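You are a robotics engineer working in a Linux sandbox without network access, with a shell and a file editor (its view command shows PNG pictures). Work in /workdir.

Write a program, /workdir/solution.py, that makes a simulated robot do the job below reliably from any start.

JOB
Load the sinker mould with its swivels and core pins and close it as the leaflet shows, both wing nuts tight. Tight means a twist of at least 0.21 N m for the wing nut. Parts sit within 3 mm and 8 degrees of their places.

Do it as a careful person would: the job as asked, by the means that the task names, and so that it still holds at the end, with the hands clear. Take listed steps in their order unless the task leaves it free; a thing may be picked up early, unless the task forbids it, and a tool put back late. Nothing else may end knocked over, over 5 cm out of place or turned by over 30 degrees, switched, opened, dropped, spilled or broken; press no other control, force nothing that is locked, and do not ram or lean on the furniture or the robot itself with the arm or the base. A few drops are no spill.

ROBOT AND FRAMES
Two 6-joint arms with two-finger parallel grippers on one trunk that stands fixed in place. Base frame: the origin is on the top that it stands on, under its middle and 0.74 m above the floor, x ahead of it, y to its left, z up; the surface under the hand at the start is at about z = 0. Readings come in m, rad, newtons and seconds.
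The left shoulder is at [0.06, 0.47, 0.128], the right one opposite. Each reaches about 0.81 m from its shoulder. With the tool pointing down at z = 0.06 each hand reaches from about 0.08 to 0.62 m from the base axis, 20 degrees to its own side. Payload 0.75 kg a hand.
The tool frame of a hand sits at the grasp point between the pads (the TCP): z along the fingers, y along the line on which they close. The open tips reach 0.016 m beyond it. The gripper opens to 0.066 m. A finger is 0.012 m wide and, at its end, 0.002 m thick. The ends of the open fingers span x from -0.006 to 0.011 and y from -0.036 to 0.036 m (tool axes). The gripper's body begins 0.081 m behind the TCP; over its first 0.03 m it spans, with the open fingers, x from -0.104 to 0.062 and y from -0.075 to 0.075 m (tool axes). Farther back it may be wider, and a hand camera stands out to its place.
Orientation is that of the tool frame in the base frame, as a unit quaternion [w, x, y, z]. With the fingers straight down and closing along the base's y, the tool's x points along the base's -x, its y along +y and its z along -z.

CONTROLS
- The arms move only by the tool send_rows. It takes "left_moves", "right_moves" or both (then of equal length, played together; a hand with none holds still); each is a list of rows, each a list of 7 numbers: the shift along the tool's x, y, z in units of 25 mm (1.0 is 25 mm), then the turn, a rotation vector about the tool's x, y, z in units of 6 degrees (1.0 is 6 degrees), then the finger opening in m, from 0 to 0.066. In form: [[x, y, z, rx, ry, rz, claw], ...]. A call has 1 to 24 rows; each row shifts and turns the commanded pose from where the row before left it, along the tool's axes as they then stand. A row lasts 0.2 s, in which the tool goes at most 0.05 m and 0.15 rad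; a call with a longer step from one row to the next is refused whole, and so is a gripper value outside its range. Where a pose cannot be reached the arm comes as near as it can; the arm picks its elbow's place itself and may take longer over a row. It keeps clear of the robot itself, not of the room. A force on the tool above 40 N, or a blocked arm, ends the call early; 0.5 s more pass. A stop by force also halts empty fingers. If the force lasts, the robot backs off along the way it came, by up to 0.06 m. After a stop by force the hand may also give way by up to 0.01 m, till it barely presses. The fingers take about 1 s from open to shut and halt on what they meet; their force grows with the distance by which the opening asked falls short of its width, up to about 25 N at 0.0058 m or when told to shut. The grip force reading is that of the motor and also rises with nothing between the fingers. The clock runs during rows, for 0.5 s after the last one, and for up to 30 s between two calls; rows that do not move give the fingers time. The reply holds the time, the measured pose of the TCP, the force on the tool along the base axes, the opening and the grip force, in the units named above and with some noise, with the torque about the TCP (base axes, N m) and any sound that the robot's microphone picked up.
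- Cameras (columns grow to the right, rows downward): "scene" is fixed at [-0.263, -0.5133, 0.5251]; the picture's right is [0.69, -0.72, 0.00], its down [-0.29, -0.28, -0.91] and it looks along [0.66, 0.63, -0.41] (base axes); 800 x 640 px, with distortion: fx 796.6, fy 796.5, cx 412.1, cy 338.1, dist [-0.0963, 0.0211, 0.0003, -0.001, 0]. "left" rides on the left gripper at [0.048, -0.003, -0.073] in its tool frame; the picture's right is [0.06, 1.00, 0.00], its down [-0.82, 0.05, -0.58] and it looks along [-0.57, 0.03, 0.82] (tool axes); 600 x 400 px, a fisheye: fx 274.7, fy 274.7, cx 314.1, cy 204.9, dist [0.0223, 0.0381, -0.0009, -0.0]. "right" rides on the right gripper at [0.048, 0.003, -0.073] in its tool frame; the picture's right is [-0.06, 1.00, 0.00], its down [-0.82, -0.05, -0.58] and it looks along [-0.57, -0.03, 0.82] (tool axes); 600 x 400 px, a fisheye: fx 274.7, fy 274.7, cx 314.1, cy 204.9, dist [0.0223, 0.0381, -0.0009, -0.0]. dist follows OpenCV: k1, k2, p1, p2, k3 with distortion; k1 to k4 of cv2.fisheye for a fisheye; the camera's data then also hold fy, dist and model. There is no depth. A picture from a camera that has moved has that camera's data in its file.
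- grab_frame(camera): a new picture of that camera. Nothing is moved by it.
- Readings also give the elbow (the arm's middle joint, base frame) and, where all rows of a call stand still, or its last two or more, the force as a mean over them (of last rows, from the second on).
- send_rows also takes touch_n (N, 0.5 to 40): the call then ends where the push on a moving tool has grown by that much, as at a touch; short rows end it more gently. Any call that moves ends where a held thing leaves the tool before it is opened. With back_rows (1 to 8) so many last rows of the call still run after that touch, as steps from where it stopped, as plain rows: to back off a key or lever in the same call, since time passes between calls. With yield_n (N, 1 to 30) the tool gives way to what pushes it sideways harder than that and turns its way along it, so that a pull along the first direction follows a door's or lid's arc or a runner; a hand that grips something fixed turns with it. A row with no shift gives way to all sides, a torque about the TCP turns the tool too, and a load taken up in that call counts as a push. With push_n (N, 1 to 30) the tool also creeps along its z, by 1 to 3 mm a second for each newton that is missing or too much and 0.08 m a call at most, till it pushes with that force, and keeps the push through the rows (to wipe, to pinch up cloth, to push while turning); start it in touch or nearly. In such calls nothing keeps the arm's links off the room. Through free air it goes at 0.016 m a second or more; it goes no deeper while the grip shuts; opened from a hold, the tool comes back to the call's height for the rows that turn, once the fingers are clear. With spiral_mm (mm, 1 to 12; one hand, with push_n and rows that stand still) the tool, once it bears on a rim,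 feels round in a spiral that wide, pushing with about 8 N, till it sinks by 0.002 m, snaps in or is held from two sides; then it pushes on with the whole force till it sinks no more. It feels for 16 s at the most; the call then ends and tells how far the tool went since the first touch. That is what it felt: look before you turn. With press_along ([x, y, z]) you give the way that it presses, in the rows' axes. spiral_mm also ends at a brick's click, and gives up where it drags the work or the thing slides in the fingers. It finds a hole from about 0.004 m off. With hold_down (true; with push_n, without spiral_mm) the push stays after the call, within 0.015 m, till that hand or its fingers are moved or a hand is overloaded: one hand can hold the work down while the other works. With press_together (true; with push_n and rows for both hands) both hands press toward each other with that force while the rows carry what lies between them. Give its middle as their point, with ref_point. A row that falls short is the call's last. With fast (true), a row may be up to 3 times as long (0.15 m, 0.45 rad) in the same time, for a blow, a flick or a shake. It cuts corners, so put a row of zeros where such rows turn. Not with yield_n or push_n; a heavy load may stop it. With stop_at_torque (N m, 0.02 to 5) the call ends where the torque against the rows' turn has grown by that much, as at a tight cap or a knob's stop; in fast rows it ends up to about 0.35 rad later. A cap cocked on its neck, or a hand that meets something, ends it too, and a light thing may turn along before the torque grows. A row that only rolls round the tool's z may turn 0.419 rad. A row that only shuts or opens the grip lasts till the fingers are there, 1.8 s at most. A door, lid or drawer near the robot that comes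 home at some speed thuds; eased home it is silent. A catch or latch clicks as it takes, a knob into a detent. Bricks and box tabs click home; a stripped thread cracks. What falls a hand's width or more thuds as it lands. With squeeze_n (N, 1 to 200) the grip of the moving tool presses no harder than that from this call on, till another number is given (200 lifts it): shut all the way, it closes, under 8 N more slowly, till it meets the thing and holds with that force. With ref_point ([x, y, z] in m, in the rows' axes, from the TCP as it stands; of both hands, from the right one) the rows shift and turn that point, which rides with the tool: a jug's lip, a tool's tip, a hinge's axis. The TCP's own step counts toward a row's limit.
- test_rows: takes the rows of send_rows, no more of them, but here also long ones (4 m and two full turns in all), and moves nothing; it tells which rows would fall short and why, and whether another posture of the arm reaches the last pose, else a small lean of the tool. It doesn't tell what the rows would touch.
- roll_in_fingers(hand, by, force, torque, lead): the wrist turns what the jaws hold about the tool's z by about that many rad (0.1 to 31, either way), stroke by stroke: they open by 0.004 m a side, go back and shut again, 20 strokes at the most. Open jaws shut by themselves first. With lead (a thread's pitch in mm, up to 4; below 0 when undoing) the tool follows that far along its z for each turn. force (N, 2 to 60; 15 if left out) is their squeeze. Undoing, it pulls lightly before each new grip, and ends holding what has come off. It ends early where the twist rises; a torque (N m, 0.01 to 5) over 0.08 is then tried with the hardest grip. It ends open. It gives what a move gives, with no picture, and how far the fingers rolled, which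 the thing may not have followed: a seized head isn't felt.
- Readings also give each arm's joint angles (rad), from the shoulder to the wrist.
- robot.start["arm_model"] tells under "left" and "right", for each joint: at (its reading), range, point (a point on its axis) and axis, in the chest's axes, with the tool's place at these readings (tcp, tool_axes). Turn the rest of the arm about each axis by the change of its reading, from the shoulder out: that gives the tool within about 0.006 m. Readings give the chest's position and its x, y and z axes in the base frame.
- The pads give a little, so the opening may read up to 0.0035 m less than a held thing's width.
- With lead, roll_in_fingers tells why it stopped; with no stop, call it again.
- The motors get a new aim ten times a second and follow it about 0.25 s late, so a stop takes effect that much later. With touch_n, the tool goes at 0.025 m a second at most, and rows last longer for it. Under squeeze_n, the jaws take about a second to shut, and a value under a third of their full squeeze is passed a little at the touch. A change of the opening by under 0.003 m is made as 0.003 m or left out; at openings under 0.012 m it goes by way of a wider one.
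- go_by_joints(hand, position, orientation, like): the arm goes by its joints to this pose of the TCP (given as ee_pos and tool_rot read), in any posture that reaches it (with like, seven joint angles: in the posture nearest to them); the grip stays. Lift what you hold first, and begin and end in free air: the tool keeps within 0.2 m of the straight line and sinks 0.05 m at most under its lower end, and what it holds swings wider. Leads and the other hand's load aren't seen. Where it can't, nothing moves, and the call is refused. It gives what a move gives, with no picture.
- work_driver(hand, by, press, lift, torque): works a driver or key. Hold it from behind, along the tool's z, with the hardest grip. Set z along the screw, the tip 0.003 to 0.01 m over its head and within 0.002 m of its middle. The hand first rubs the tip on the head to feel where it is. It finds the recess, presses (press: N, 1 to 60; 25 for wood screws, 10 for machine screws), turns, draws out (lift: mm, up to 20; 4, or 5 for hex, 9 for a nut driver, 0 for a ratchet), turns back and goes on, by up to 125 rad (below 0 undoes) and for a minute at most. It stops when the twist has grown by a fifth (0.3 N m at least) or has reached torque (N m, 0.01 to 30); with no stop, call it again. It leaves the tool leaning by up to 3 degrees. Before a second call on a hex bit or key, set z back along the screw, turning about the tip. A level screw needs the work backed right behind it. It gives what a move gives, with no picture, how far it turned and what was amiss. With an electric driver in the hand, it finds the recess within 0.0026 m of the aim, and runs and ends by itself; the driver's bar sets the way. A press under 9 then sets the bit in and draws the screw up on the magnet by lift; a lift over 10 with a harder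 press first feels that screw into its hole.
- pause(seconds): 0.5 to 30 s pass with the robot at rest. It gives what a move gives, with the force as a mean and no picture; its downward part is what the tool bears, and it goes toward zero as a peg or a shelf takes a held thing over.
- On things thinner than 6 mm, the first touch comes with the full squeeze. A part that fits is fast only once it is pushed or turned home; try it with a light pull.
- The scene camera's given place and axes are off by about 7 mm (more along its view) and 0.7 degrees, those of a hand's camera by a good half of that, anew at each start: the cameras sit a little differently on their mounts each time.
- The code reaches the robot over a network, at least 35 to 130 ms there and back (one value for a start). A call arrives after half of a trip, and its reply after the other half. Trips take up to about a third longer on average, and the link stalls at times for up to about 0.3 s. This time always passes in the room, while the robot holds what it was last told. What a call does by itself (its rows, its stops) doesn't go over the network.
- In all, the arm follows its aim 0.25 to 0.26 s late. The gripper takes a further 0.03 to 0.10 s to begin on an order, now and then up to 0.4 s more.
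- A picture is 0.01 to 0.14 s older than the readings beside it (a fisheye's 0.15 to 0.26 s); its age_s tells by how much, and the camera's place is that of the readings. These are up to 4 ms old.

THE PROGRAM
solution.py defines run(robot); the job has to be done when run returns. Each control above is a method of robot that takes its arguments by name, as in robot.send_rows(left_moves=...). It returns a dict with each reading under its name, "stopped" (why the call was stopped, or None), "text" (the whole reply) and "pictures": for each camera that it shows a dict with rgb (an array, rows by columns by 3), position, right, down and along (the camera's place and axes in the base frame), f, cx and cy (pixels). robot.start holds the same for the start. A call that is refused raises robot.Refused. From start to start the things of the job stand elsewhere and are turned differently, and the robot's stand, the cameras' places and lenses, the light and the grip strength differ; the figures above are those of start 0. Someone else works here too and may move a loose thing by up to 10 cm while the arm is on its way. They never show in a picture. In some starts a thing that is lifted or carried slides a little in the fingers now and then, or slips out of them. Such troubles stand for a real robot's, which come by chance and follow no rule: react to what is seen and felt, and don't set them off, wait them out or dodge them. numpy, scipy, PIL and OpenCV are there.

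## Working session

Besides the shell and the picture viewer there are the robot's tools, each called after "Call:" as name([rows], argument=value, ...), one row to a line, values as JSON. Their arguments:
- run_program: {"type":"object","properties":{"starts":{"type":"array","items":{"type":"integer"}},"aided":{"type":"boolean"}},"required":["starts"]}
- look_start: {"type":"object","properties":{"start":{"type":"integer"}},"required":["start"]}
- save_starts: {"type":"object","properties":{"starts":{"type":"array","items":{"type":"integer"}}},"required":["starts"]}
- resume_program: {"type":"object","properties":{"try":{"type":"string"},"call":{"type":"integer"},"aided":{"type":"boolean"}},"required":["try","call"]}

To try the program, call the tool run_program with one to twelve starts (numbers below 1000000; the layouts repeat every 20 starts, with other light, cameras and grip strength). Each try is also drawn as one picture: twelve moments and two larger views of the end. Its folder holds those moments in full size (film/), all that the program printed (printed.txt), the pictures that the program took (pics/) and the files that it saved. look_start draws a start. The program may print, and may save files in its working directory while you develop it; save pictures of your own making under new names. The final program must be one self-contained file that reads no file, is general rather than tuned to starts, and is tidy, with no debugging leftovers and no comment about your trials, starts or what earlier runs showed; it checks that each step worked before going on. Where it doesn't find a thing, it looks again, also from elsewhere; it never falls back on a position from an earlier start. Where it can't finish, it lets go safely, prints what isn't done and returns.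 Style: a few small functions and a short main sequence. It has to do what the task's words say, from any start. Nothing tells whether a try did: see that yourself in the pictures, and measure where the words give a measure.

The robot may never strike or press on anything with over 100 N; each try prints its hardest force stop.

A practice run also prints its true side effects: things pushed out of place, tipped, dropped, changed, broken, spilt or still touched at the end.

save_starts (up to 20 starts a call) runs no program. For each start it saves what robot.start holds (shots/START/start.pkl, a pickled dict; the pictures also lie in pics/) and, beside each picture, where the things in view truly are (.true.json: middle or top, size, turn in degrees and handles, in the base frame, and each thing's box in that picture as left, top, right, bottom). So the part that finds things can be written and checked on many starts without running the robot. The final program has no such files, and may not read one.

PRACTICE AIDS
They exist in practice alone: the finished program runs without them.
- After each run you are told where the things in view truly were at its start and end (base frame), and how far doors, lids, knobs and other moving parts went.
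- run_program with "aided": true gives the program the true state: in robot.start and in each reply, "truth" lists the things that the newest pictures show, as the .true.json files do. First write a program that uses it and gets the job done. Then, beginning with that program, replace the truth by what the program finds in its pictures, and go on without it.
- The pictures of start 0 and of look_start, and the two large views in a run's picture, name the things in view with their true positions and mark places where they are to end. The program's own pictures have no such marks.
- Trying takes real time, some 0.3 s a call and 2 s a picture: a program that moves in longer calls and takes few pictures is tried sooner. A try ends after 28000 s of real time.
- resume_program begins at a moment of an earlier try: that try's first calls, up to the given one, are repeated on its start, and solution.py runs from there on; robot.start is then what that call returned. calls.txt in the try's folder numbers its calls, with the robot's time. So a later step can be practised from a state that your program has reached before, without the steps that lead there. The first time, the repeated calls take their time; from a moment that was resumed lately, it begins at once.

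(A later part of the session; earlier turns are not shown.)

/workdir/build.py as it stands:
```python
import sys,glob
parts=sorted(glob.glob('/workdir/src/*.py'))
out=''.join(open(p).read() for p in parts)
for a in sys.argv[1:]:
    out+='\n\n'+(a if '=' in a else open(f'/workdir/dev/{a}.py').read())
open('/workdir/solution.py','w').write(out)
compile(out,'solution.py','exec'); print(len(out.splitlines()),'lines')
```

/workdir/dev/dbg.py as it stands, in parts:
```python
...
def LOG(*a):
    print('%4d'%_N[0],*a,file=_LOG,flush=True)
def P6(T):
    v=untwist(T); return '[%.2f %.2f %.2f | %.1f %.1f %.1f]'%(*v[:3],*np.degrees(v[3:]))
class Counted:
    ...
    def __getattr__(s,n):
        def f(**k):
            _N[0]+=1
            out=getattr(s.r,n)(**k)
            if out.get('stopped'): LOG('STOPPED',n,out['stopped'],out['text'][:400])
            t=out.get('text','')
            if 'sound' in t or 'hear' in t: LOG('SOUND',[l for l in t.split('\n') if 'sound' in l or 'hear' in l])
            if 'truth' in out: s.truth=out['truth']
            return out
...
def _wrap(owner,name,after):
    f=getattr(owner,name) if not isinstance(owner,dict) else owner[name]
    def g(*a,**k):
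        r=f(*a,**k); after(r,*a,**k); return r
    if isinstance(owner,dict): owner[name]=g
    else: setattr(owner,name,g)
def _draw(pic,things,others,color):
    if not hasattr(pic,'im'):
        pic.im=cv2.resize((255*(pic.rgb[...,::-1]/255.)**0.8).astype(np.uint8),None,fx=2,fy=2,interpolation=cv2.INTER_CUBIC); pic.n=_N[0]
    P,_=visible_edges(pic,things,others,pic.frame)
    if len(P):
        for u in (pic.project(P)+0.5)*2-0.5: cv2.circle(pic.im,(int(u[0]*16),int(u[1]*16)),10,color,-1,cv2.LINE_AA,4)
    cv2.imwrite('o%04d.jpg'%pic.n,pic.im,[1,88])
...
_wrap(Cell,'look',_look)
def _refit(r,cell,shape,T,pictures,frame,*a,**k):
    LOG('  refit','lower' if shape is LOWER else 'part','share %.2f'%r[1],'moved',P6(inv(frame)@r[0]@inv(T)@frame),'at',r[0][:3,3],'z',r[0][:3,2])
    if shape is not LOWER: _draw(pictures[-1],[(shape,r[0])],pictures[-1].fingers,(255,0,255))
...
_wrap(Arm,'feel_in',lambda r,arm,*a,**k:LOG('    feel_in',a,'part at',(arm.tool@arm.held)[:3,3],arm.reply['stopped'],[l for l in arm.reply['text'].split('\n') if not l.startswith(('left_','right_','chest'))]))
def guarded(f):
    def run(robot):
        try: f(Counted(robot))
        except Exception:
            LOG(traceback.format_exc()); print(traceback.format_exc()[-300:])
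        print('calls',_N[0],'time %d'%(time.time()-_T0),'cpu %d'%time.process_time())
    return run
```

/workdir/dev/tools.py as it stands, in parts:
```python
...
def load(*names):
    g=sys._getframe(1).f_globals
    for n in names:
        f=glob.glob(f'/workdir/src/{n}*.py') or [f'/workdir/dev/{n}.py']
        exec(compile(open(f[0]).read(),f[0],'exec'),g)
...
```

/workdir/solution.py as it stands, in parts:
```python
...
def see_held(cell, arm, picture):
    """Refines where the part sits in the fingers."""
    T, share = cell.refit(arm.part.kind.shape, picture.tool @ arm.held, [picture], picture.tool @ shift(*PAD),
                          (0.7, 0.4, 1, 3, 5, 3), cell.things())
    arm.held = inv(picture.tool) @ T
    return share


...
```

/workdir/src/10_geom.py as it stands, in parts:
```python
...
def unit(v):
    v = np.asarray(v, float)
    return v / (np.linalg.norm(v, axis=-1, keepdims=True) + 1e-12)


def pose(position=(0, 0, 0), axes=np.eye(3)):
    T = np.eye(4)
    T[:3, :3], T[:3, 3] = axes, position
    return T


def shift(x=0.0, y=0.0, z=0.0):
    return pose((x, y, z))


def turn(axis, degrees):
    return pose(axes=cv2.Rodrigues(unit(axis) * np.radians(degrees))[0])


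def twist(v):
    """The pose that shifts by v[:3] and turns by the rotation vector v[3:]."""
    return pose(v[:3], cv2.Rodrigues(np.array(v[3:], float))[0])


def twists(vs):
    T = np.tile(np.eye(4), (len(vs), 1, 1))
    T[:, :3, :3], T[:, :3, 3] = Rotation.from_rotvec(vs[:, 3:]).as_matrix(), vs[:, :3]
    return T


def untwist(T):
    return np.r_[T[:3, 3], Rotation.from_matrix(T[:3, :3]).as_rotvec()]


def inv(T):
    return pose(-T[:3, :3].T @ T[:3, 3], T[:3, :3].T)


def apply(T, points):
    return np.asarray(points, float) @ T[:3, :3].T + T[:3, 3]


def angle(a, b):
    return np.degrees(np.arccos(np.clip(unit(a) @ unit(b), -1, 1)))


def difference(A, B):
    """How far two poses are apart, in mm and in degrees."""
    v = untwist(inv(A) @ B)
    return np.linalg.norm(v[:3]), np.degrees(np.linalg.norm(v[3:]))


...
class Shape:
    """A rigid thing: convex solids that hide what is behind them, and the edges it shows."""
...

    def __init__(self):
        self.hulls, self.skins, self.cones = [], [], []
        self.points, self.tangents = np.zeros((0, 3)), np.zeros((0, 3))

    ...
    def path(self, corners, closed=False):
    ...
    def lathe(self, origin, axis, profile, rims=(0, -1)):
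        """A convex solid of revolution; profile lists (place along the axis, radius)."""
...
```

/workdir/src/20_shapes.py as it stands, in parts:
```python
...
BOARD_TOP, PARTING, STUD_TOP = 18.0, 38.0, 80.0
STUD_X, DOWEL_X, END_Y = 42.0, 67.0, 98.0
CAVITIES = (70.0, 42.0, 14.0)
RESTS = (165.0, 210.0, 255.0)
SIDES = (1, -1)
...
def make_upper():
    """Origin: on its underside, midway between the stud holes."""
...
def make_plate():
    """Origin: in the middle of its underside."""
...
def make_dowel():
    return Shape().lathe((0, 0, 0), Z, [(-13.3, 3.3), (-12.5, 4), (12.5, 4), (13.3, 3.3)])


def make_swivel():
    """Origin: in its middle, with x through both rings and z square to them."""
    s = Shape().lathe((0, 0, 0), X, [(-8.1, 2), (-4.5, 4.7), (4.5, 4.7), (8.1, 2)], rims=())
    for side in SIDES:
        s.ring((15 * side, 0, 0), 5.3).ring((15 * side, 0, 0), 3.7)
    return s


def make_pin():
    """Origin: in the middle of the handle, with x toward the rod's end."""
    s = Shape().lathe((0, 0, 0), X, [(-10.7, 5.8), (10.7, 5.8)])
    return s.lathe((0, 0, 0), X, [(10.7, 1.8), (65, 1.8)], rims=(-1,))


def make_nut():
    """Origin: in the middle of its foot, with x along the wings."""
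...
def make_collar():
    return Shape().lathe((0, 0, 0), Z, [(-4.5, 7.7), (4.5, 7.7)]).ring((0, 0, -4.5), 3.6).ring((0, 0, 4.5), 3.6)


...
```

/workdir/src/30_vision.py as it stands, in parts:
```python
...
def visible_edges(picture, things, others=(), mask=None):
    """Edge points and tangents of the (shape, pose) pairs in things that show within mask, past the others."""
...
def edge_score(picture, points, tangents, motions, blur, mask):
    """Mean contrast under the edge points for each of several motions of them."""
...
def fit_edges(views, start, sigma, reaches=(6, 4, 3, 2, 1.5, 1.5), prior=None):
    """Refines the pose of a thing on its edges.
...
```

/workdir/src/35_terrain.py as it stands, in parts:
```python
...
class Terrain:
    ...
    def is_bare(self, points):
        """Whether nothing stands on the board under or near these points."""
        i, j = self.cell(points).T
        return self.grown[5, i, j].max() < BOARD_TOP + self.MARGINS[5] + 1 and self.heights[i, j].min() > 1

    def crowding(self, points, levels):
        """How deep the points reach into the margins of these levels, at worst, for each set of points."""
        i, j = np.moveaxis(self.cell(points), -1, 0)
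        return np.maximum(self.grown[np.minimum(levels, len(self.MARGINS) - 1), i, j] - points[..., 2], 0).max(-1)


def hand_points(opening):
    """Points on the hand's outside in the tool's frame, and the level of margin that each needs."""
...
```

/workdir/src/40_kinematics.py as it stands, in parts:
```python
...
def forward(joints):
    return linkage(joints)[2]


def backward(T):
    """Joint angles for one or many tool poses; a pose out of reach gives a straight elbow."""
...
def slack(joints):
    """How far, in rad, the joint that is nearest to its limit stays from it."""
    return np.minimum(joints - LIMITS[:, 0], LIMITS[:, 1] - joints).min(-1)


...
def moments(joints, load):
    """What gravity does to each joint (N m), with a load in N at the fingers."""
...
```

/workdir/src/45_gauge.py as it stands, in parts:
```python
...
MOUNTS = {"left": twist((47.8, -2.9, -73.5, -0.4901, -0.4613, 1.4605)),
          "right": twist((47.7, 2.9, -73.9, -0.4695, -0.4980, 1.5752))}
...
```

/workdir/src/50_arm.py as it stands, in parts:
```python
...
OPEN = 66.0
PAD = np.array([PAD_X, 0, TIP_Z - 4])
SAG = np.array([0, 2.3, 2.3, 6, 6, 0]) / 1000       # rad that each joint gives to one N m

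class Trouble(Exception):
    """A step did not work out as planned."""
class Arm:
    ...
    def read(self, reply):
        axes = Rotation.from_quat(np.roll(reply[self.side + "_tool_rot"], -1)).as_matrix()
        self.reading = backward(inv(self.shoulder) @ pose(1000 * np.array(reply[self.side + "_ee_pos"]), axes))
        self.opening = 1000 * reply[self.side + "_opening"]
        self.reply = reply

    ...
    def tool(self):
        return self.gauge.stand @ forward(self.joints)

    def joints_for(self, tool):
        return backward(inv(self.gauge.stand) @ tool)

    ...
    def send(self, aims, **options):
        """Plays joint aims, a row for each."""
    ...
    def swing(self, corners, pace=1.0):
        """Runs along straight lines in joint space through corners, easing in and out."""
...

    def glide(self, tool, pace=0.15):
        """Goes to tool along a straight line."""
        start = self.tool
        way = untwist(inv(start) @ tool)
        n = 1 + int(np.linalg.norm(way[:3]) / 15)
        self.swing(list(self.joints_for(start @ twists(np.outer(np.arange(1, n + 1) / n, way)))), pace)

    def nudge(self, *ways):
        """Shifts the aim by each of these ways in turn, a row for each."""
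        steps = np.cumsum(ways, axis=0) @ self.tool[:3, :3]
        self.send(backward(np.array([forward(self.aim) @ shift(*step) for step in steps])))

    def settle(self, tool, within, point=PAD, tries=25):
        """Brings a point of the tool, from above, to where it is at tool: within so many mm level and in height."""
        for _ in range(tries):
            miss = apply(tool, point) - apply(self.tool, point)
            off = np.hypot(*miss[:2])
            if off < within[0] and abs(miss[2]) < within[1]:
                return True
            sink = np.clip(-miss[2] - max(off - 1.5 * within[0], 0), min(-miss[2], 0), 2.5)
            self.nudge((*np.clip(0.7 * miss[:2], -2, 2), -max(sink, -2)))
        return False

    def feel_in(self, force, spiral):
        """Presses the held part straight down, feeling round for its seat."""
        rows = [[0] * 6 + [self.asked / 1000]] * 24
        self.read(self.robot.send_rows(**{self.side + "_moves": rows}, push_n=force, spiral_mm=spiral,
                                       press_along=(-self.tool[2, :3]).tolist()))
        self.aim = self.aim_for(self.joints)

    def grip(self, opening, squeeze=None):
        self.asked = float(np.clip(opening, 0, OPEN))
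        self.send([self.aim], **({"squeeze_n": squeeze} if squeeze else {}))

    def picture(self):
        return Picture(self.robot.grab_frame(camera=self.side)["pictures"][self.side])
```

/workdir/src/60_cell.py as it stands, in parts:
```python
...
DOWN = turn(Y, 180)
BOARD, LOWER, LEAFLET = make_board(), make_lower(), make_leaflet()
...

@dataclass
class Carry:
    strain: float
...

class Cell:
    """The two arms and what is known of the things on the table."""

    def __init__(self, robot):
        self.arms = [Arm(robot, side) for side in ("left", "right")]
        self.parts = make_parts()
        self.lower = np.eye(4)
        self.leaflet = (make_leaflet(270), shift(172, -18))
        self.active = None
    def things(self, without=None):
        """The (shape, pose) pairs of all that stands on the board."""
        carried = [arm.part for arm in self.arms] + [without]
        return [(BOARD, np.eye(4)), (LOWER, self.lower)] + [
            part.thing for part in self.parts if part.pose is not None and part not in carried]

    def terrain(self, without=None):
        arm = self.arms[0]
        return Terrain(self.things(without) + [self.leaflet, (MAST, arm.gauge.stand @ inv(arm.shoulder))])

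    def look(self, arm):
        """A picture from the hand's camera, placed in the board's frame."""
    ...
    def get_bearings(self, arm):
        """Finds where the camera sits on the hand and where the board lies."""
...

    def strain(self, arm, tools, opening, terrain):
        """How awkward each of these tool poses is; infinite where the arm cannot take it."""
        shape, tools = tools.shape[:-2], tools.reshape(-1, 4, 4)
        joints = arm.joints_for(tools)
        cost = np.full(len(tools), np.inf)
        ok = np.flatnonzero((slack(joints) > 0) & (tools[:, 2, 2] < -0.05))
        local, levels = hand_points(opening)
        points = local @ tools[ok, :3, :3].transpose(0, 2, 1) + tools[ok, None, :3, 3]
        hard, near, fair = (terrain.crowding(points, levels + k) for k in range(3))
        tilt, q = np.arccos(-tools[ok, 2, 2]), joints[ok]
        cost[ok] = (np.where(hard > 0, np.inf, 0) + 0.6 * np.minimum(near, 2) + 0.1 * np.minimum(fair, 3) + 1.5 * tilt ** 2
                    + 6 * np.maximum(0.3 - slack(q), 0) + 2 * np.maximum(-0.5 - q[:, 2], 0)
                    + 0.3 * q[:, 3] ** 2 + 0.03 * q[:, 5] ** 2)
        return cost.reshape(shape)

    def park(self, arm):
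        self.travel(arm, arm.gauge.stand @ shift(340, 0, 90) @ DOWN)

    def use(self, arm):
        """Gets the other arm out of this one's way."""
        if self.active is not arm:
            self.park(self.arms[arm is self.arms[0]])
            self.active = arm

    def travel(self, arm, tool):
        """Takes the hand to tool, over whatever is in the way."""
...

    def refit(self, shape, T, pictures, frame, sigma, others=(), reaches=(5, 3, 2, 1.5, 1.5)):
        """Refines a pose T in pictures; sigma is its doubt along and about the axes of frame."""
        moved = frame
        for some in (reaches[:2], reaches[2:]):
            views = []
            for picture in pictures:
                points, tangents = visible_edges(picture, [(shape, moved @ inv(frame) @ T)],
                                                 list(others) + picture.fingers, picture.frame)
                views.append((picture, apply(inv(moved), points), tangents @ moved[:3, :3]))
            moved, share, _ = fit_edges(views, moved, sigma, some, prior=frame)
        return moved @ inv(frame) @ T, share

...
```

View /tmp/a.png

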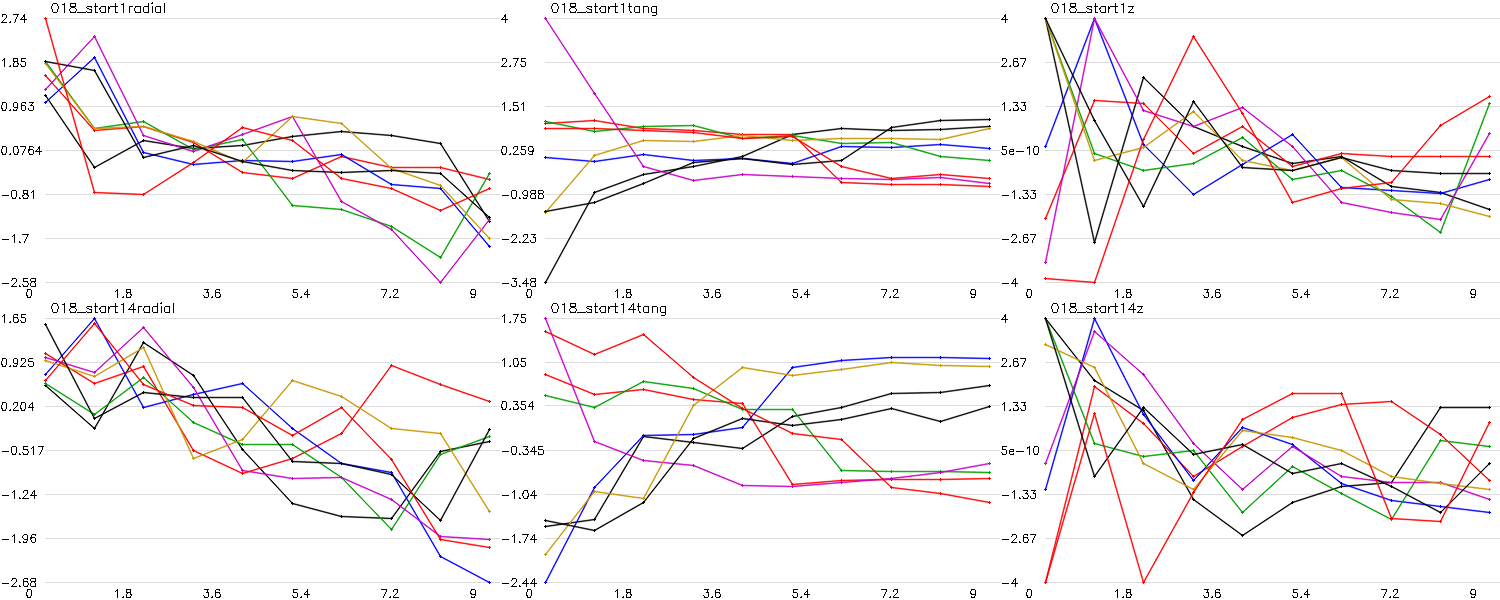

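```bash
cd /workdir
python3 - <<'E'
import re
p='src/50_arm.py'; s=open(p).read()
s=s.replace("SAG = np.array([0, 2.3, 2.3, 6, 6, 0]) / 1000       # rad that each joint gives to one N m",
"""SAG = np.array([0, 3.1, 2.3, 6, 6, 0]) / 1000       # rad that each joint gives to one N m
DRAG = np.array([3.5, 1.6, 7, 0, 0, 2]) / 1000      # rad that it trails its aim by; the shoulder, to one N m""")
a=s.index("    def glide("); b=s.index("    def picture(")
s=s[:a]+'''    def glide(self, tool, pace=0.15):
        """Goes to tool along a straight line, each joint leaning on its friction."""
        start = self.tool
        way = untwist(inv(start) @ tool)
        n = 1 + int(np.linalg.norm(way[:3]) / 15)
        corners = self.joints_for(start @ twists(np.outer(np.arange(n + 1) / n, way)))
        if slack(corners).min() < -0.03 or np.abs(np.diff(corners, axis=0)).max() > 1:
            raise Trouble(f"a place is out of the {self.side} arm's reach")
        drag = DRAG * (1, moments(self.joints, 0)[1], 1, 1, 1, 1)
        self.swing(corners + drag * np.clip((corners[-1] - corners[0]) / 0.01, -1, 1), pace)

    def miss(self, tool, point):
        """The way from where a point of the tool is to where it would be at tool."""
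        return apply(tool, point) - apply(self.tool, point)

    def sink(self, tool, point, stride=2.0):
        """Lowers a point of the tool to its place at tool, steering on the way; tells whether nothing held it up."""
        idle = 0.0
        while idle < 4:
            miss = self.miss(tool, point)
            if miss[2] > -0.5:
                return True
            step = min(-miss[2], max(stride, -0.4 * miss[2]))
            sideways = unit(miss[:2]) * np.clip(0.8 * np.hypot(*miss[:2]) - 0.15, 0, 2.5)
            yaw = untwist(tool @ inv(self.tool))[5]
            change = twist(np.r_[sideways, -step, 0, 0, 0.7 * np.clip(yaw, -0.03, 0.03)])
            aim = self.gauge.stand @ forward(self.aim)
            pivot = pose(apply(aim, point))
            goal = backward(inv(self.gauge.stand) @ pivot @ change @ inv(pivot) @ aim)
            self.send(np.linspace(self.aim, goal, 2 + int(step / 3.5))[1:])
            gained = self.miss(tool, point)[2] - miss[2]
            idle = idle + max(step, 1) if gained < 0.3 * step else 0
        return False

    def run_in(self, tool, point, within):
        """Brings a point of the tool down to within so many mm of its place at tool, backing off to try again."""
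        for attempt in range(6):
            if attempt:
                self.glide(shift(z=9) @ tool)
            self.sink(tool, point)
            if np.hypot(*self.miss(tool, point)[:2]) < within * (1 + attempt / 8):
                return
        raise Trouble(f"the {self.side} hand does not get to its place")

    def grip(self, opening):
        self.asked = float(np.clip(opening, 0, OPEN))
        self.send([self.aim])

'''+s[b:]
open(p,'w').write(s)

p='src/10_geom.py'; s=open(p).read()
s=s.replace('''    def __init__(self):
        self.hulls, self.skins, self.cones = [], [], []''','''    def __init__(self, axis=np.zeros(3)):
        self.axis = axis        # about which it looks the same all round, if it does
        self.hulls, self.skins, self.cones = [], [], []''')
open(p,'w').write(s)
p='src/20_shapes.py'; s=open(p).read()
s=s.replace("return Shape().lathe((0, 0, 0), Z, [(-13.3","return Shape(Z).lathe((0, 0, 0), Z, [(-13.3")
s=s.replace("s = Shape().lathe((0, 0, 0), X, [(-10.7","s = Shape(X).lathe((0, 0, 0), X, [(-10.7")
s=s.replace("return Shape().lathe((0, 0, 0), Z, [(-4.5, 7.7)","return Shape(Z).lathe((0, 0, 0), Z, [(-4.5, 7.7)")
open(p,'w').write(s)
E
cat > src/25_kinds.py <<'E'


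# --------------------------------------------------------------------- parts

PAD_X, TIP_Z = 3.4, 14.6
STAY = np.eye(4)


def pinch(point, closing, approach, depth):
    """The tool pose that has point between its pads, depth mm back from their tips."""
    return pose(point, np.c_[np.cross(closing, approach), closing, approach]) @ shift(-PAD_X, 0, depth - TIP_Z)


def pinches(point, closing, depth, pitches, rolls=(0,), sides=SIDES):
    """Grasps at point from above, pitched about the closing line and rolled about the line across it."""
    grasps = []
    for roll in rolls:
        for pitch in pitches:
            R = (turn(np.cross(closing, -Z), roll) @ turn(closing, pitch))[:3, :3]
            grasps += [pinch(point, side * R @ closing, -R @ Z, depth) for side in sides]
    return grasps


def turns(axis, count):
    return [turn(axis, 360 * k / count) for k in range(count)]


def products(first, second):
    return [A @ B for A in first for B in second]


@dataclass(eq=False)
class Kind:
    name: str
    shape: Shape
    width: float        # between the pads
    grasps: list        # tool poses in the part's frame
    alike: list         # motions that leave the part looking the same
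    rests: list         # its poses on a level surface through the origin, the usual one first
    entry: float        # how far above its goal it can first meet the mould
    weight: float = 0.0


@dataclass(eq=False)
class Part:
    kind: Kind
    pose: np.ndarray            # None while its place is not known
    goal: np.ndarray
    fitted: bool = False

    @property
    def thing(self):
        return self.kind.shape, self.pose


DOWEL = Kind("dowel", make_dowel(), 8.0, pinches((0, 0, 8.5), Y, 4.5, range(-40, 11, 5), sides=(1,)),
             products(turns(Z, 24), turns(X, 2)), [shift(z=13.3), shift(z=4) @ turn(Y, 90)], 13.6)
SWIVEL = Kind("swivel", make_swivel(), 9.5, pinches((0, 0, 0), Y, 4, (0, 10, 20, 30), (-20, -10, 0, 10, 20)),
              products(turns(Z, 2), turns(X, 2)), [shift(z=4.7)], 2.5)
PIN = Kind("core pin", make_pin(), 12.0, pinches((2, 0, 0), Y, 4, (-30, -15, 0, 15, 30)), turns(X, 36),
           [shift(z=5.8)], 2.5)
UPPER = Kind("upper half", make_upper(), 17.6,
             products([shift(x=26) @ T for T in turns(Z, 24)], pinches((0, 0, 30), Y, 9, (0, 10, 20, 30))),
             [STAY], [STAY], 42, weight=4.0)
PLATE = Kind("sprue plate", make_plate(), 26.0,
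             [G for y in (9, 12, 15, 20) for pitch in range(-40, 41, 10)
              for G in pinches((0, y, 4.5 + abs(pitch) / 20), X, 3.2, [pitch])],
             turns(Z, 2), [STAY], 28, weight=1.5)
COLLAR = Kind("collar", make_collar(), 15.6, pinches((0, 0, 0.8), Y, 3.5, range(0, 51, 10)),
              products(turns(Z, 24), turns(X, 2)), [shift(z=4.5), shift(z=7.7) @ turn(Y, 90)], 20)
NUT = Kind("wing nut", make_nut(), 30.6, pinches((0, 0, 13.3), X, 3, range(0, 181, 6)), turns(Z, 2),
           [STAY, shift(z=9.0) @ turn(X, 118), shift(z=6.7) @ turn(X, 98)], 11)


def make_parts():
    """The parts in the leaflet's order, at their places on the board, each with its goal."""
    studs = [(STUD_X, END_Y * side) for side in SIDES]
    return ([Part(DOWEL, shift(85, 310 + 20 * side, 34.5), shift(DOWEL_X, END_Y * side, 37.7)) for side in (-1, 1)]
            + [Part(SWIVEL, shift(-85, y, 30.3), shift(11.7, goal, 36.5)) for y, goal in zip(RESTS, CAVITIES[::-1])]
            + [Part(PIN, shift(-98.2, -y, 31.3), shift(8.8, -goal, 37.5)) for y, goal in zip(RESTS, CAVITIES[::-1])]
            + [Part(UPPER, shift(2, 255, 26), shift(STUD_X, 0, PARTING)),
               Part(PLATE, shift(95, -255, 26), shift(STUD_X, 0, 52))]
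            + [Part(COLLAR, None, shift(*stud, 64.5)) for stud in studs]
            + [Part(NUT, None, shift(*stud, 69)) for stud in studs])
E
python3 - <<'E'
p='/workdir/src/60_cell.py'; s=open(p).read()
a=s.index("@dataclass\nclass Carry"); b=s.index("class Cell:")
s=s[:a]+s[b:]
a=s.index("    def strain("); b=s.index("    def park(")
s=s[:a]+s[b:]
a=s.index("    def refit(")
s=s[:a].rstrip()+'\n'
open(p,'w').write(s)
E
cat > src/55_route.py <<'E'


# ------------------------------------------------------------------ planning

def strain(arm, tools, opening, terrain):
    """How awkward each of these tool poses is; infinite where the arm cannot take it."""
    shape, tools = tools.shape[:-2], tools.reshape(-1, 4, 4)
    cost, (local, levels) = np.full(len(tools), np.inf), hand_points(opening)
    downward = np.flatnonzero(tools[:, 2, 2] < -0.3)
    for some in np.array_split(downward, len(downward) // 2000 + 1) if len(downward) else []:
        q = arm.joints_for(tools[some])
        some, q = some[slack(q) > 0], q[slack(q) > 0]
        points = local @ tools[some, :3, :3].transpose(0, 2, 1) + tools[some, None, :3, 3]
        hard, near, fair = (terrain.crowding(points, levels + k) for k in range(3))
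        tilt = np.arccos(np.minimum(-tools[some, 2, 2], 1))
        cost[some] = (np.where(hard > 0, np.inf, 0) + 0.6 * np.minimum(near, 2) + 0.1 * np.minimum(fair, 3)
                      + 1.5 * tilt ** 2 + 6 * np.maximum(0.3 - slack(q), 0) + 2 * np.maximum(-0.5 - q[:, 2], 0)
                      + 0.3 * q[:, 3] ** 2 + 0.03 * q[:, 5] ** 2)
    return cost.reshape(shape)


class Route:
    """The easiest way of a part to its goal, by way of free spots on the board if that helps."""

    SPOTS = [shift(x, y, BOARD_TOP) for x in (-115, -75) for y in range(-100, 101, 50)]

    def __init__(self, arms, part, terrain):
        self.arms, self.kind, self.terrain = arms, part.kind, terrain
        self.grasps = np.array(self.kind.grasps)
        self.ends, self.to_go = np.array([part.goal]), np.zeros(1)
        self.puts = [self.strains(arm, self.ends, self.grasps, 4).min(1) for arm in arms]
        if self.first_grasp(part.pose)[0] > 1.5:
            self.add_spots()

    def strains(self, arm, poses, grasps, room):
        """The strain for each pose, each way that the part looks alike there, and each grasp."""
        tools = poses[:, None, None] @ np.array(self.kind.alike)[:, None] @ grasps
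        return strain(arm, tools, self.kind.width + room, self.terrain)

    def onward(self):
        """For each arm and grasp, the strain that is still to come once the part is in the hand."""
        return [(puts + self.to_go[:, None]).min(0) for puts in self.puts]

    def add_spots(self):
        outline = np.vstack(self.kind.shape.skins)
        rests = np.array([T for T in products(self.SPOTS, self.kind.rests[:1])
                          if self.terrain.is_bare(apply(T, outline))]).reshape(-1, 4, 4)
        takes = [self.strains(arm, rests, self.grasps, 7).min(1) for arm in self.arms]
        self.puts = [np.vstack([puts, self.strains(arm, rests, self.grasps, 4).min(1)])
                     for arm, puts in zip(self.arms, self.puts)]
        self.ends, self.to_go = np.vstack([self.ends, rests]), np.r_[0, np.full(len(rests), np.inf)]
        for _ in range(3):
            self.to_go[1:] = 1 + np.min([(t + o).min(1) for t, o in zip(takes, self.onward())], axis=0)

    def first_grasp(self, start):
        """The strain of the whole way from start, and the arm, the like pose and the grasp to begin with."""
        costs = np.array([self.strains(arm, start[None], self.grasps, 7)[0] + onward
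                          for arm, onward in zip(self.arms, self.onward())])
        a, k, g = np.unravel_index(costs.argmin(), costs.shape)
        return costs.min(), self.arms[a], start @ self.kind.alike[k], self.grasps[g]

    def destination(self, arm):
        """Where to put the part as the hand now holds it, and whether that is its goal."""
        costs = self.strains(arm, self.ends, inv(arm.held)[None], 4)[..., 0] + self.to_go[:, None]
        if np.isinf(costs.min()):
            raise Trouble(f"the {self.kind.name} sits badly in the fingers")
        n, k = np.unravel_index(costs.argmin(), costs.shape)
        return self.ends[n] @ self.kind.alike[k], n == 0
E
cat > src/65_sight.py <<'E'


# ------------------------------------------------------------- finding parts

def refit(shape, T, pictures, frame, sigma, others=()):
    """Refines a pose T in pictures; sigma is its doubt along and about the axes of frame."""
    moved = frame
    for reaches in ((4, 3), (2, 1.5, 1.5)):
        views = []
        for picture in pictures:
            points, tangents = visible_edges(picture, [(shape, moved @ inv(frame) @ T)],
                                             list(others) + picture.fingers, picture.frame)
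            views.append((picture, apply(inv(moved), points), tangents @ moved[:3, :3]))
        moved, share, _ = fit_edges(views, moved, sigma, reaches, prior=frame)
    change = inv(T) @ moved @ inv(frame) @ T
    return T @ change @ twist(np.r_[0, 0, 0, -shape.axis * (shape.axis @ untwist(change)[3:])]), share


def scan(shape, T, pictures, frame, spans, others=()):
    """The pose on a grid around T that suits the pictures best; spans are mm along and degrees about frame's axes."""
    lever = np.linalg.norm(apply(inv(frame) @ T, shape.points), axis=1).mean()
    spans, steps = np.r_[spans[:3], np.radians(spans[3:])], np.r_[1, 1, 1, np.full(3, 1 / lever)]
    grid = np.stack(np.meshgrid(*[np.arange(-n, n + 1) for n in spans // steps]), -1).reshape(-1, 6) * steps
    motions, scores = frame @ twists(grid) @ inv(frame), np.zeros(len(grid))
    for picture in pictures:
        points, tangents = visible_edges(picture, [(shape, T)], list(others) + picture.fingers, picture.frame)
        some = np.random.default_rng(0).permutation(len(points))[:120]
        if len(some) > 5:
            scores += edge_score(picture, points[some], tangents[some], motions, 1.5, picture.frame)
    return motions[(scores * (1 - 0.05 * np.linalg.norm(grid / (spans + 1e-9), axis=1))).argmax()] @ T


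def find_part(cell, part, pictures, rise=0.0):
    """Refines the pose of a part that lies about where it is thought to, or up to rise mm higher."""
    shape, others = part.kind.shape, cell.things(part)
    T = shift(z=rise / 2) @ part.pose
    spans = (1, 1, rise / 2, 0, 0, 0) if rise > 5 else (4, 4, 0, 0, 0, 0 if abs(shape.axis[2]) else 8)
    T = scan(shape, T, pictures, pose(T[:3, 3]), spans, others)
    part.pose, share = refit(shape, T, pictures, pose(T[:3, 3]), (2, 2, 1, 3, 3, 5), others)
    return share


def see_held(cell, arm, picture):
    """Refines where the part sits in the fingers."""
    shape, frame, others = arm.part.kind.shape, picture.tool @ shift(*PAD), cell.things()
    T = scan(shape, picture.tool @ arm.held, [picture], frame, (2, 0, 2, 0, 8, 0), others)
    T, share = refit(shape, T, [picture], frame, (0.7, 0.4, 0.7, 3, 4, 3), others)
    arm.held = inv(picture.tool) @ T
    return share
E
cat > src/70_moves.py <<'E'


# --------------------------------------------------------------------- moves

def aside(arm, tool):
    """A pose back from tool and to one side, for a second view of what lies there."""
    poses = [tool @ shift(0, 40 * side, -45) for side in SIDES]
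    return max(poses, key=lambda T: slack(arm.joints_for(T)))


def pick(cell, arm, part, grasp):
    kind = part.kind
    cell.use(arm)
    cell.travel(arm, aside(arm, part.pose @ grasp))
    arm.grip(kind.width + 9)
    pictures = [cell.look(arm)]
    find_part(cell, part, pictures)
    arm.glide(shift(z=35) @ part.pose @ grasp, 0.4)
    arm.glide(shift(z=18) @ part.pose @ grasp)
    pictures.append(cell.look(arm))
    find_part(cell, part, pictures)
    arm.run_in(shift(z=4) @ part.pose @ grasp, PAD, 1.5)
    arm.sink(shift(z=0.3) @ part.pose @ grasp, PAD)
    arm.grip(0)
    if not -4 < arm.opening - kind.width < 2:
        raise Trouble(f"the {kind.name} is not in the fingers")
    held = inv(arm.tool) @ part.pose
    arm.part, arm.held = part, shift(y=-apply(held, apply(grasp, PAD))[1]) @ held
    arm.glide(shift(z=30) @ arm.tool)
    see_held(cell, arm, cell.look(arm))


def sight(cell, arm, goal):
    """Looks at the held part and the mould, and gives the tool pose that brings the part to goal."""
    picture = cell.look(arm)
    see_held(cell, arm, picture)
    lower, _ = refit(LOWER, cell.lower, [picture], pose(goal[:3, 3]), (1, 1, 0.3, 0.2, 0.2, 0.4),
                     [(arm.part.kind.shape, arm.tool @ arm.held)] + cell.things()[2:])
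    return lower @ inv(cell.lower) @ goal @ inv(arm.held)


def put(cell, arm, goal, entry):
    """Lowers the held part to goal, which it can first meet entry mm higher."""
    cell.travel(arm, shift(z=entry + 25) @ goal @ inv(arm.held))
    target = sight(cell, arm, goal)
    for attempt in range(8):
        arm.glide(shift(z=entry + 10) @ target)
        target, point = sight(cell, arm, goal), arm.held[:3, 3]
        arm.run_in(shift(z=entry + 1.5) @ target, point, 0.7)
        arm.sink(shift(z=max(entry - 6, 0.3)) @ target, point)
        left = -arm.miss(target, point)[2]
        if left < max(entry - 3.5, 1.5):
            arm.sink(shift(z=1) @ target, point, 4)
            return
    raise Trouble(f"the {arm.part.kind.name} does not go in")


def let_go(cell, arm, goal, rise):
    part, arm.part.pose = arm.part, goal
    arm.grip(part.kind.width + 7)
    arm.part, tool = None, arm.tool
    arm.glide(shift(z=25) @ tool)
    pictures = [cell.look(arm)]
    arm.glide(shift(z=10) @ aside(arm, tool), 0.4)
    pictures.append(cell.look(arm))
    find_part(cell, part, pictures, rise)


def carry(cell, part):
    """Takes a part one stage nearer to its goal."""
    route = Route(cell.arms, part, cell.terrain(part))
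    cost, arm, part.pose, grasp = route.first_grasp(part.pose)
    if np.isinf(cost):
        raise Trouble(f"the {part.kind.name} cannot be reached")
    pick(cell, arm, part, grasp)
    end, final = route.destination(arm)
    entry = part.kind.entry if final else 0
    put(cell, arm, end, entry)
    let_go(cell, arm, end, entry)
    return final
E
python3 - <<'E'
p='/workdir/dev/dbg.py'; s=open(p).read()
a=s.index("def _refit("); b=s.index("def guarded(")
s=s[:a]+'''def _refit(r,shape,T,pictures,frame,*a,**k):
    LOG('  refit','lower' if shape is LOWER else 'part','%.2f'%r[1],'d',P6(inv(frame)@r[0]@inv(T)@frame),*([] if shape is LOWER else ['at',P6(r[0])]))
    if shape is not LOWER: _draw(pictures[-1],[(shape,r[0])],pictures[-1].fingers,(255,0,255))
_wrap(globals(),'refit',_refit)
_wrap(globals(),'scan',lambda r,shape,T,pictures,frame,*a,**k:difference(r,T)>(0.1,0.1) and LOG('  scan',P6(inv(frame)@r@inv(T)@frame)))
def _miss(tag):
    def f(r,arm,tool,*a,**k):
        p=a[0] if tag=='sink' else PAD; LOG('   ',tag,'z %.1f'%apply(tool,p)[2],'miss',apply(arm.tool,p)-apply(tool,p),'rot',np.degrees(untwist(arm.tool@inv(tool))[3:]).round(1),'Fz',arm.reply[arm.side+'_ft_force'][2],r if r is not None else '')
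    return f
_wrap(Arm,'glide',_miss('glide')); _wrap(Arm,'sink',_miss('sink'))
_wrap(Arm,'grip',lambda r,arm,*a,**k:LOG('    grip',a,'-> %.1f'%arm.opening,'force',arm.reply[arm.side+'_grasp_force']))
_wrap(Cell,'get_bearings',lambda r,c,arm:LOG('bearings',arm.side,'%.2f'%r,P6(arm.gauge.stand@inv(arm.shoulder)),P6(inv(MOUNTS[arm.side])@arm.gauge.mount)))
_wrap(Route,'first_grasp',lambda r,route,*a:LOG('=== plan',route.kind.name,'%.2f'%r[0],r[1].side,'tilt %.0f'%angle((r[2]@r[3])[:3,2],-Z),'q',r[1].joints_for(r[2]@r[3]).round(1)))
_wrap(Route,'destination',lambda r,route,arm:LOG('  = dest',r[0][:3,3],r[1],'tilt %.0f'%angle((r[0]@inv(arm.held))[:3,2],-Z),'q',arm.joints_for(r[0]@inv(arm.held)).round(1)))
'''+s[b:]
s=s.replace("LOG('STOPPED',n,out['stopped'],out['text'][:400])","LOG('STOPPED',n,out['stopped'][:300].replace('\\n',' '))")
open(p,'w').write(s)
E
cat > dev/t1.py <<'E'
def survey(cell):
    for arm,ys in zip(cell.arms,((100,),(-100,-230,-350))):
        cell.use(arm)
        for y in ys:
            for x in (-20,110):
                T=shift(x,y,150)@DOWN
                T=max([T@turn(X,a)@turn(Y,b) for a in (-15,0,15) for b in (0,10,20)],key=lambda T:min(slack(arm.joints_for(T)),0.2)-0.001*angle(T[:3,2],-Z))
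                if slack(arm.joints_for(T))>0: cell.travel(arm,T); cell.look(arm)
@guarded
def run(robot):
    cell=Cell(robot)
    for a in cell.arms: cell.get_bearings(a)
    if SURVEY: survey(cell)
    for i in WHICH:
        part=cell.parts[i]
        try:
            for k in range(3):
                if carry(cell,part): break
            LOG('DONE',i,part.kind.name,P6(min([inv(part.goal)@part.pose@A for A in part.kind.alike],key=lambda T:difference(T,STAY)[1])))
        except Trouble as e:
            LOG('TROUBLE',i,e); print(i,e); arm=cell.active
            cell.look(arm); arm.grip(part.kind.width+9); arm.part=None; arm.glide(shift(z=50)@arm.tool); cell.look(arm); part.pose=None
E
python3 build.py dbg t1 "WHICH=range(10);SURVEY=True"
cat > dev/plantest.py <<'E'
import sys; sys.path.insert(0,'/workdir/dev')
from tools import *
load('10','20','25','30','35','40','45','50','55','60','65','70')
class R: pass
YB={0:110,18:110,5:60,17:-40,13:-90}
def fake(st):
    r=R(); r.start=pickle.load(open(f'/workdir/shots/{st}/start.pkl','rb')); c=Cell(r)
    for a in c.arms: a.gauge.stand=shift(-360,-YB.get(st,10))@a.shoulder
    return c
def desc(a,T): q=a.joints_for(T); return 'tilt %2d el %5.2f r %4.1f %4.1f'%(angle(T[:3,2],-Z),q[2],q[3],q[5])
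def chain(c,p):
    for k in range(4):
        t=time.time(); r=Route(c.arms,p,c.terrain(p)); cost,a,p.pose,g=r.first_grasp(p.pose)
        if np.isinf(cost): print(p.kind.name,'inf'); break
        a.held=inv(g); end,final=r.destination(a)[:2]
        print('%-12s %5.2f %-5s'%(p.kind.name,cost,a.side),desc(a,p.pose@g),'|',desc(a,end@g),final or end[:2,3],'%.1fs'%(time.time()-t)); p.pose=end
        if final: break
if __name__=='__main__':
  for st in map(int,sys.argv[1:]):
    c=fake(st); print('start',st)
    for p in c.parts[:10]: chain(c,p)
E
python3 dev/plantest.py 1 0 13
```

```text
1272 lines
start 1
dowel         1.21 left  tilt  0 el  0.13 r  0.0  0.1 | tilt  0 el -0.36 r  0.0 -0.1 [-75.   0.] 0.9s
dowel         0.21 right tilt  0 el -0.49 r  0.0  0.1 | tilt  0 el -0.49 r  0.0  0.8 True 0.2s
dowel         0.12 left  tilt  5 el  0.11 r -0.0 -0.1 | tilt  5 el -0.48 r -0.1 -0.7 True 0.1s
swivel        0.32 left  tilt  0 el  0.39 r  0.0 -0.9 | tilt  0 el -0.58 r  0.0 -1.0 True 0.1s
swivel        0.15 left  tilt  0 el  0.53 r  0.0 -0.9 | tilt  0 el -0.41 r  0.0 -0.9 True 0.1s
swivel        0.47 left  tilt  0 el  0.65 r  0.0 -0.8 | tilt  0 el -0.24 r  0.0  2.2 True 0.1s
core pin      0.33 right tilt  0 el  0.35 r  0.0  1.0 | tilt 10 el -0.47 r  0.1  0.9 True 0.1s
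core pin      0.11 right tilt  0 el  0.50 r  0.0  0.9 | tilt  0 el -0.53 r  0.0  0.9 True 0.1s
core pin      0.31 right tilt  0 el  0.65 r  0.0 -2.3 | tilt  0 el -0.34 r  0.0 -2.2 True 0.1s
upper half    0.38 left  tilt 20 el  0.56 r -0.2  0.4 | tilt 20 el -0.43 r  0.1 -0.1 True 0.1s
sprue plate   0.76 right tilt 10 el -0.17 r -0.1 -0.9 | tilt 10 el -0.58 r  0.1  2.4 True 0.1s
start 0
dowel         0.89 left  tilt 20 el  0.57 r -0.1  0.1 | tilt 20 el -0.58 r  0.3 -1.1 True 0.1s
dowel         0.10 left  tilt 10 el  0.13 r -0.0 -0.1 | tilt 10 el -0.20 r -0.1 -0.3 True 0.1s
swivel        0.14 left  tilt  0 el  0.68 r  0.0 -0.7 | tilt  0 el -0.08 r  0.0 -0.8 True 0.1s
swivel        0.13 left  tilt  0 el  0.78 r  0.0 -0.6 | tilt  0 el  0.03 r  0.0 -0.8 True 0.1s
swivel        0.51 left  tilt  0 el  0.85 r  0.0 -0.4 | tilt  0 el  0.14 r  0.0  2.4 True 0.1s
core pin      0.11 left  tilt 10 el -0.45 r -0.1 -1.1 | tilt  0 el -0.19 r  0.0 -0.9 True 0.1s
core pin      0.25 left  tilt 20 el -0.50 r -0.2 -1.1 | tilt  0 el -0.32 r  0.0 -0.9 True 0.1s
core pin      0.45 right tilt 15 el  0.43 r -0.3  1.3 | tilt 17 el -0.53 r -0.2  1.2 True 0.1s
upper half    0.00 left  tilt  0 el  0.44 r  0.0  0.2 | tilt  0 el -0.42 r  0.0 -0.2 True 0.1s
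sprue plate   1.86 right tilt  0 el -0.26 r  0.0 -0.9 | tilt  0 el -0.56 r  0.0 -0.3 [-115.  -50.] 0.2s
sprue plate   0.65 left  tilt 10 el -0.27 r  0.1  0.4 | tilt 10 el -0.03 r -0.1 -2.2 True 0.1s
start 13
dowel         1.12 left  tilt  0 el -0.12 r  0.0 -0.1 | tilt  0 el -0.26 r  0.0  0.1 [-115.  100.] 0.7s
dowel         0.11 right tilt  5 el -0.50 r -0.0 -0.3 | tilt  5 el -0.16 r  0.1  0.6 True 0.2s
dowel         0.95 left  tilt 20 el  0.34 r  0.0 -0.0 | tilt 20 el -0.61 r  0.3 -1.1 True 0.1s
swivel        1.06 right tilt 10 el -0.63 r  0.1  1.1 | tilt 10 el -0.45 r -0.1 -2.2 True 0.1s
swivel        1.55 left  tilt 10 el  0.06 r  0.1 -1.1 | tilt 10 el -0.83 r -0.1  2.2 True 0.3s
swivel        1.01 left  tilt 10 el  0.24 r  0.1 -1.0 | tilt 10 el -0.59 r -0.1  2.2 True 0.1s
core pin      0.04 right tilt  0 el  0.66 r  0.0  0.8 | tilt  0 el -0.16 r  0.0  0.9 True 0.1s
core pin      0.03 right tilt  0 el  0.76 r  0.0  0.7 | tilt  0 el -0.05 r  0.0  0.8 True 0.1s
core pin      0.39 right tilt 10 el  0.81 r -0.2 -2.4 | tilt  0 el  0.08 r  0.0 -2.4 True 0.1s
upper half    1.43 left  tilt 20 el  0.31 r -0.2  0.5 | tilt 20 el -0.47 r  0.1 -0.2 [-115.    0.] 0.2s
upper half    0.05 right tilt  0 el  0.06 r  0.0  0.0 | tilt  0 el -0.52 r  0.0 -0.2 True 0.2s
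sprue plate   0.59 right tilt 10 el  0.09 r -0.2 -1.1 | tilt 10 el -0.11 r  0.1  2.3 True 0.1s
```

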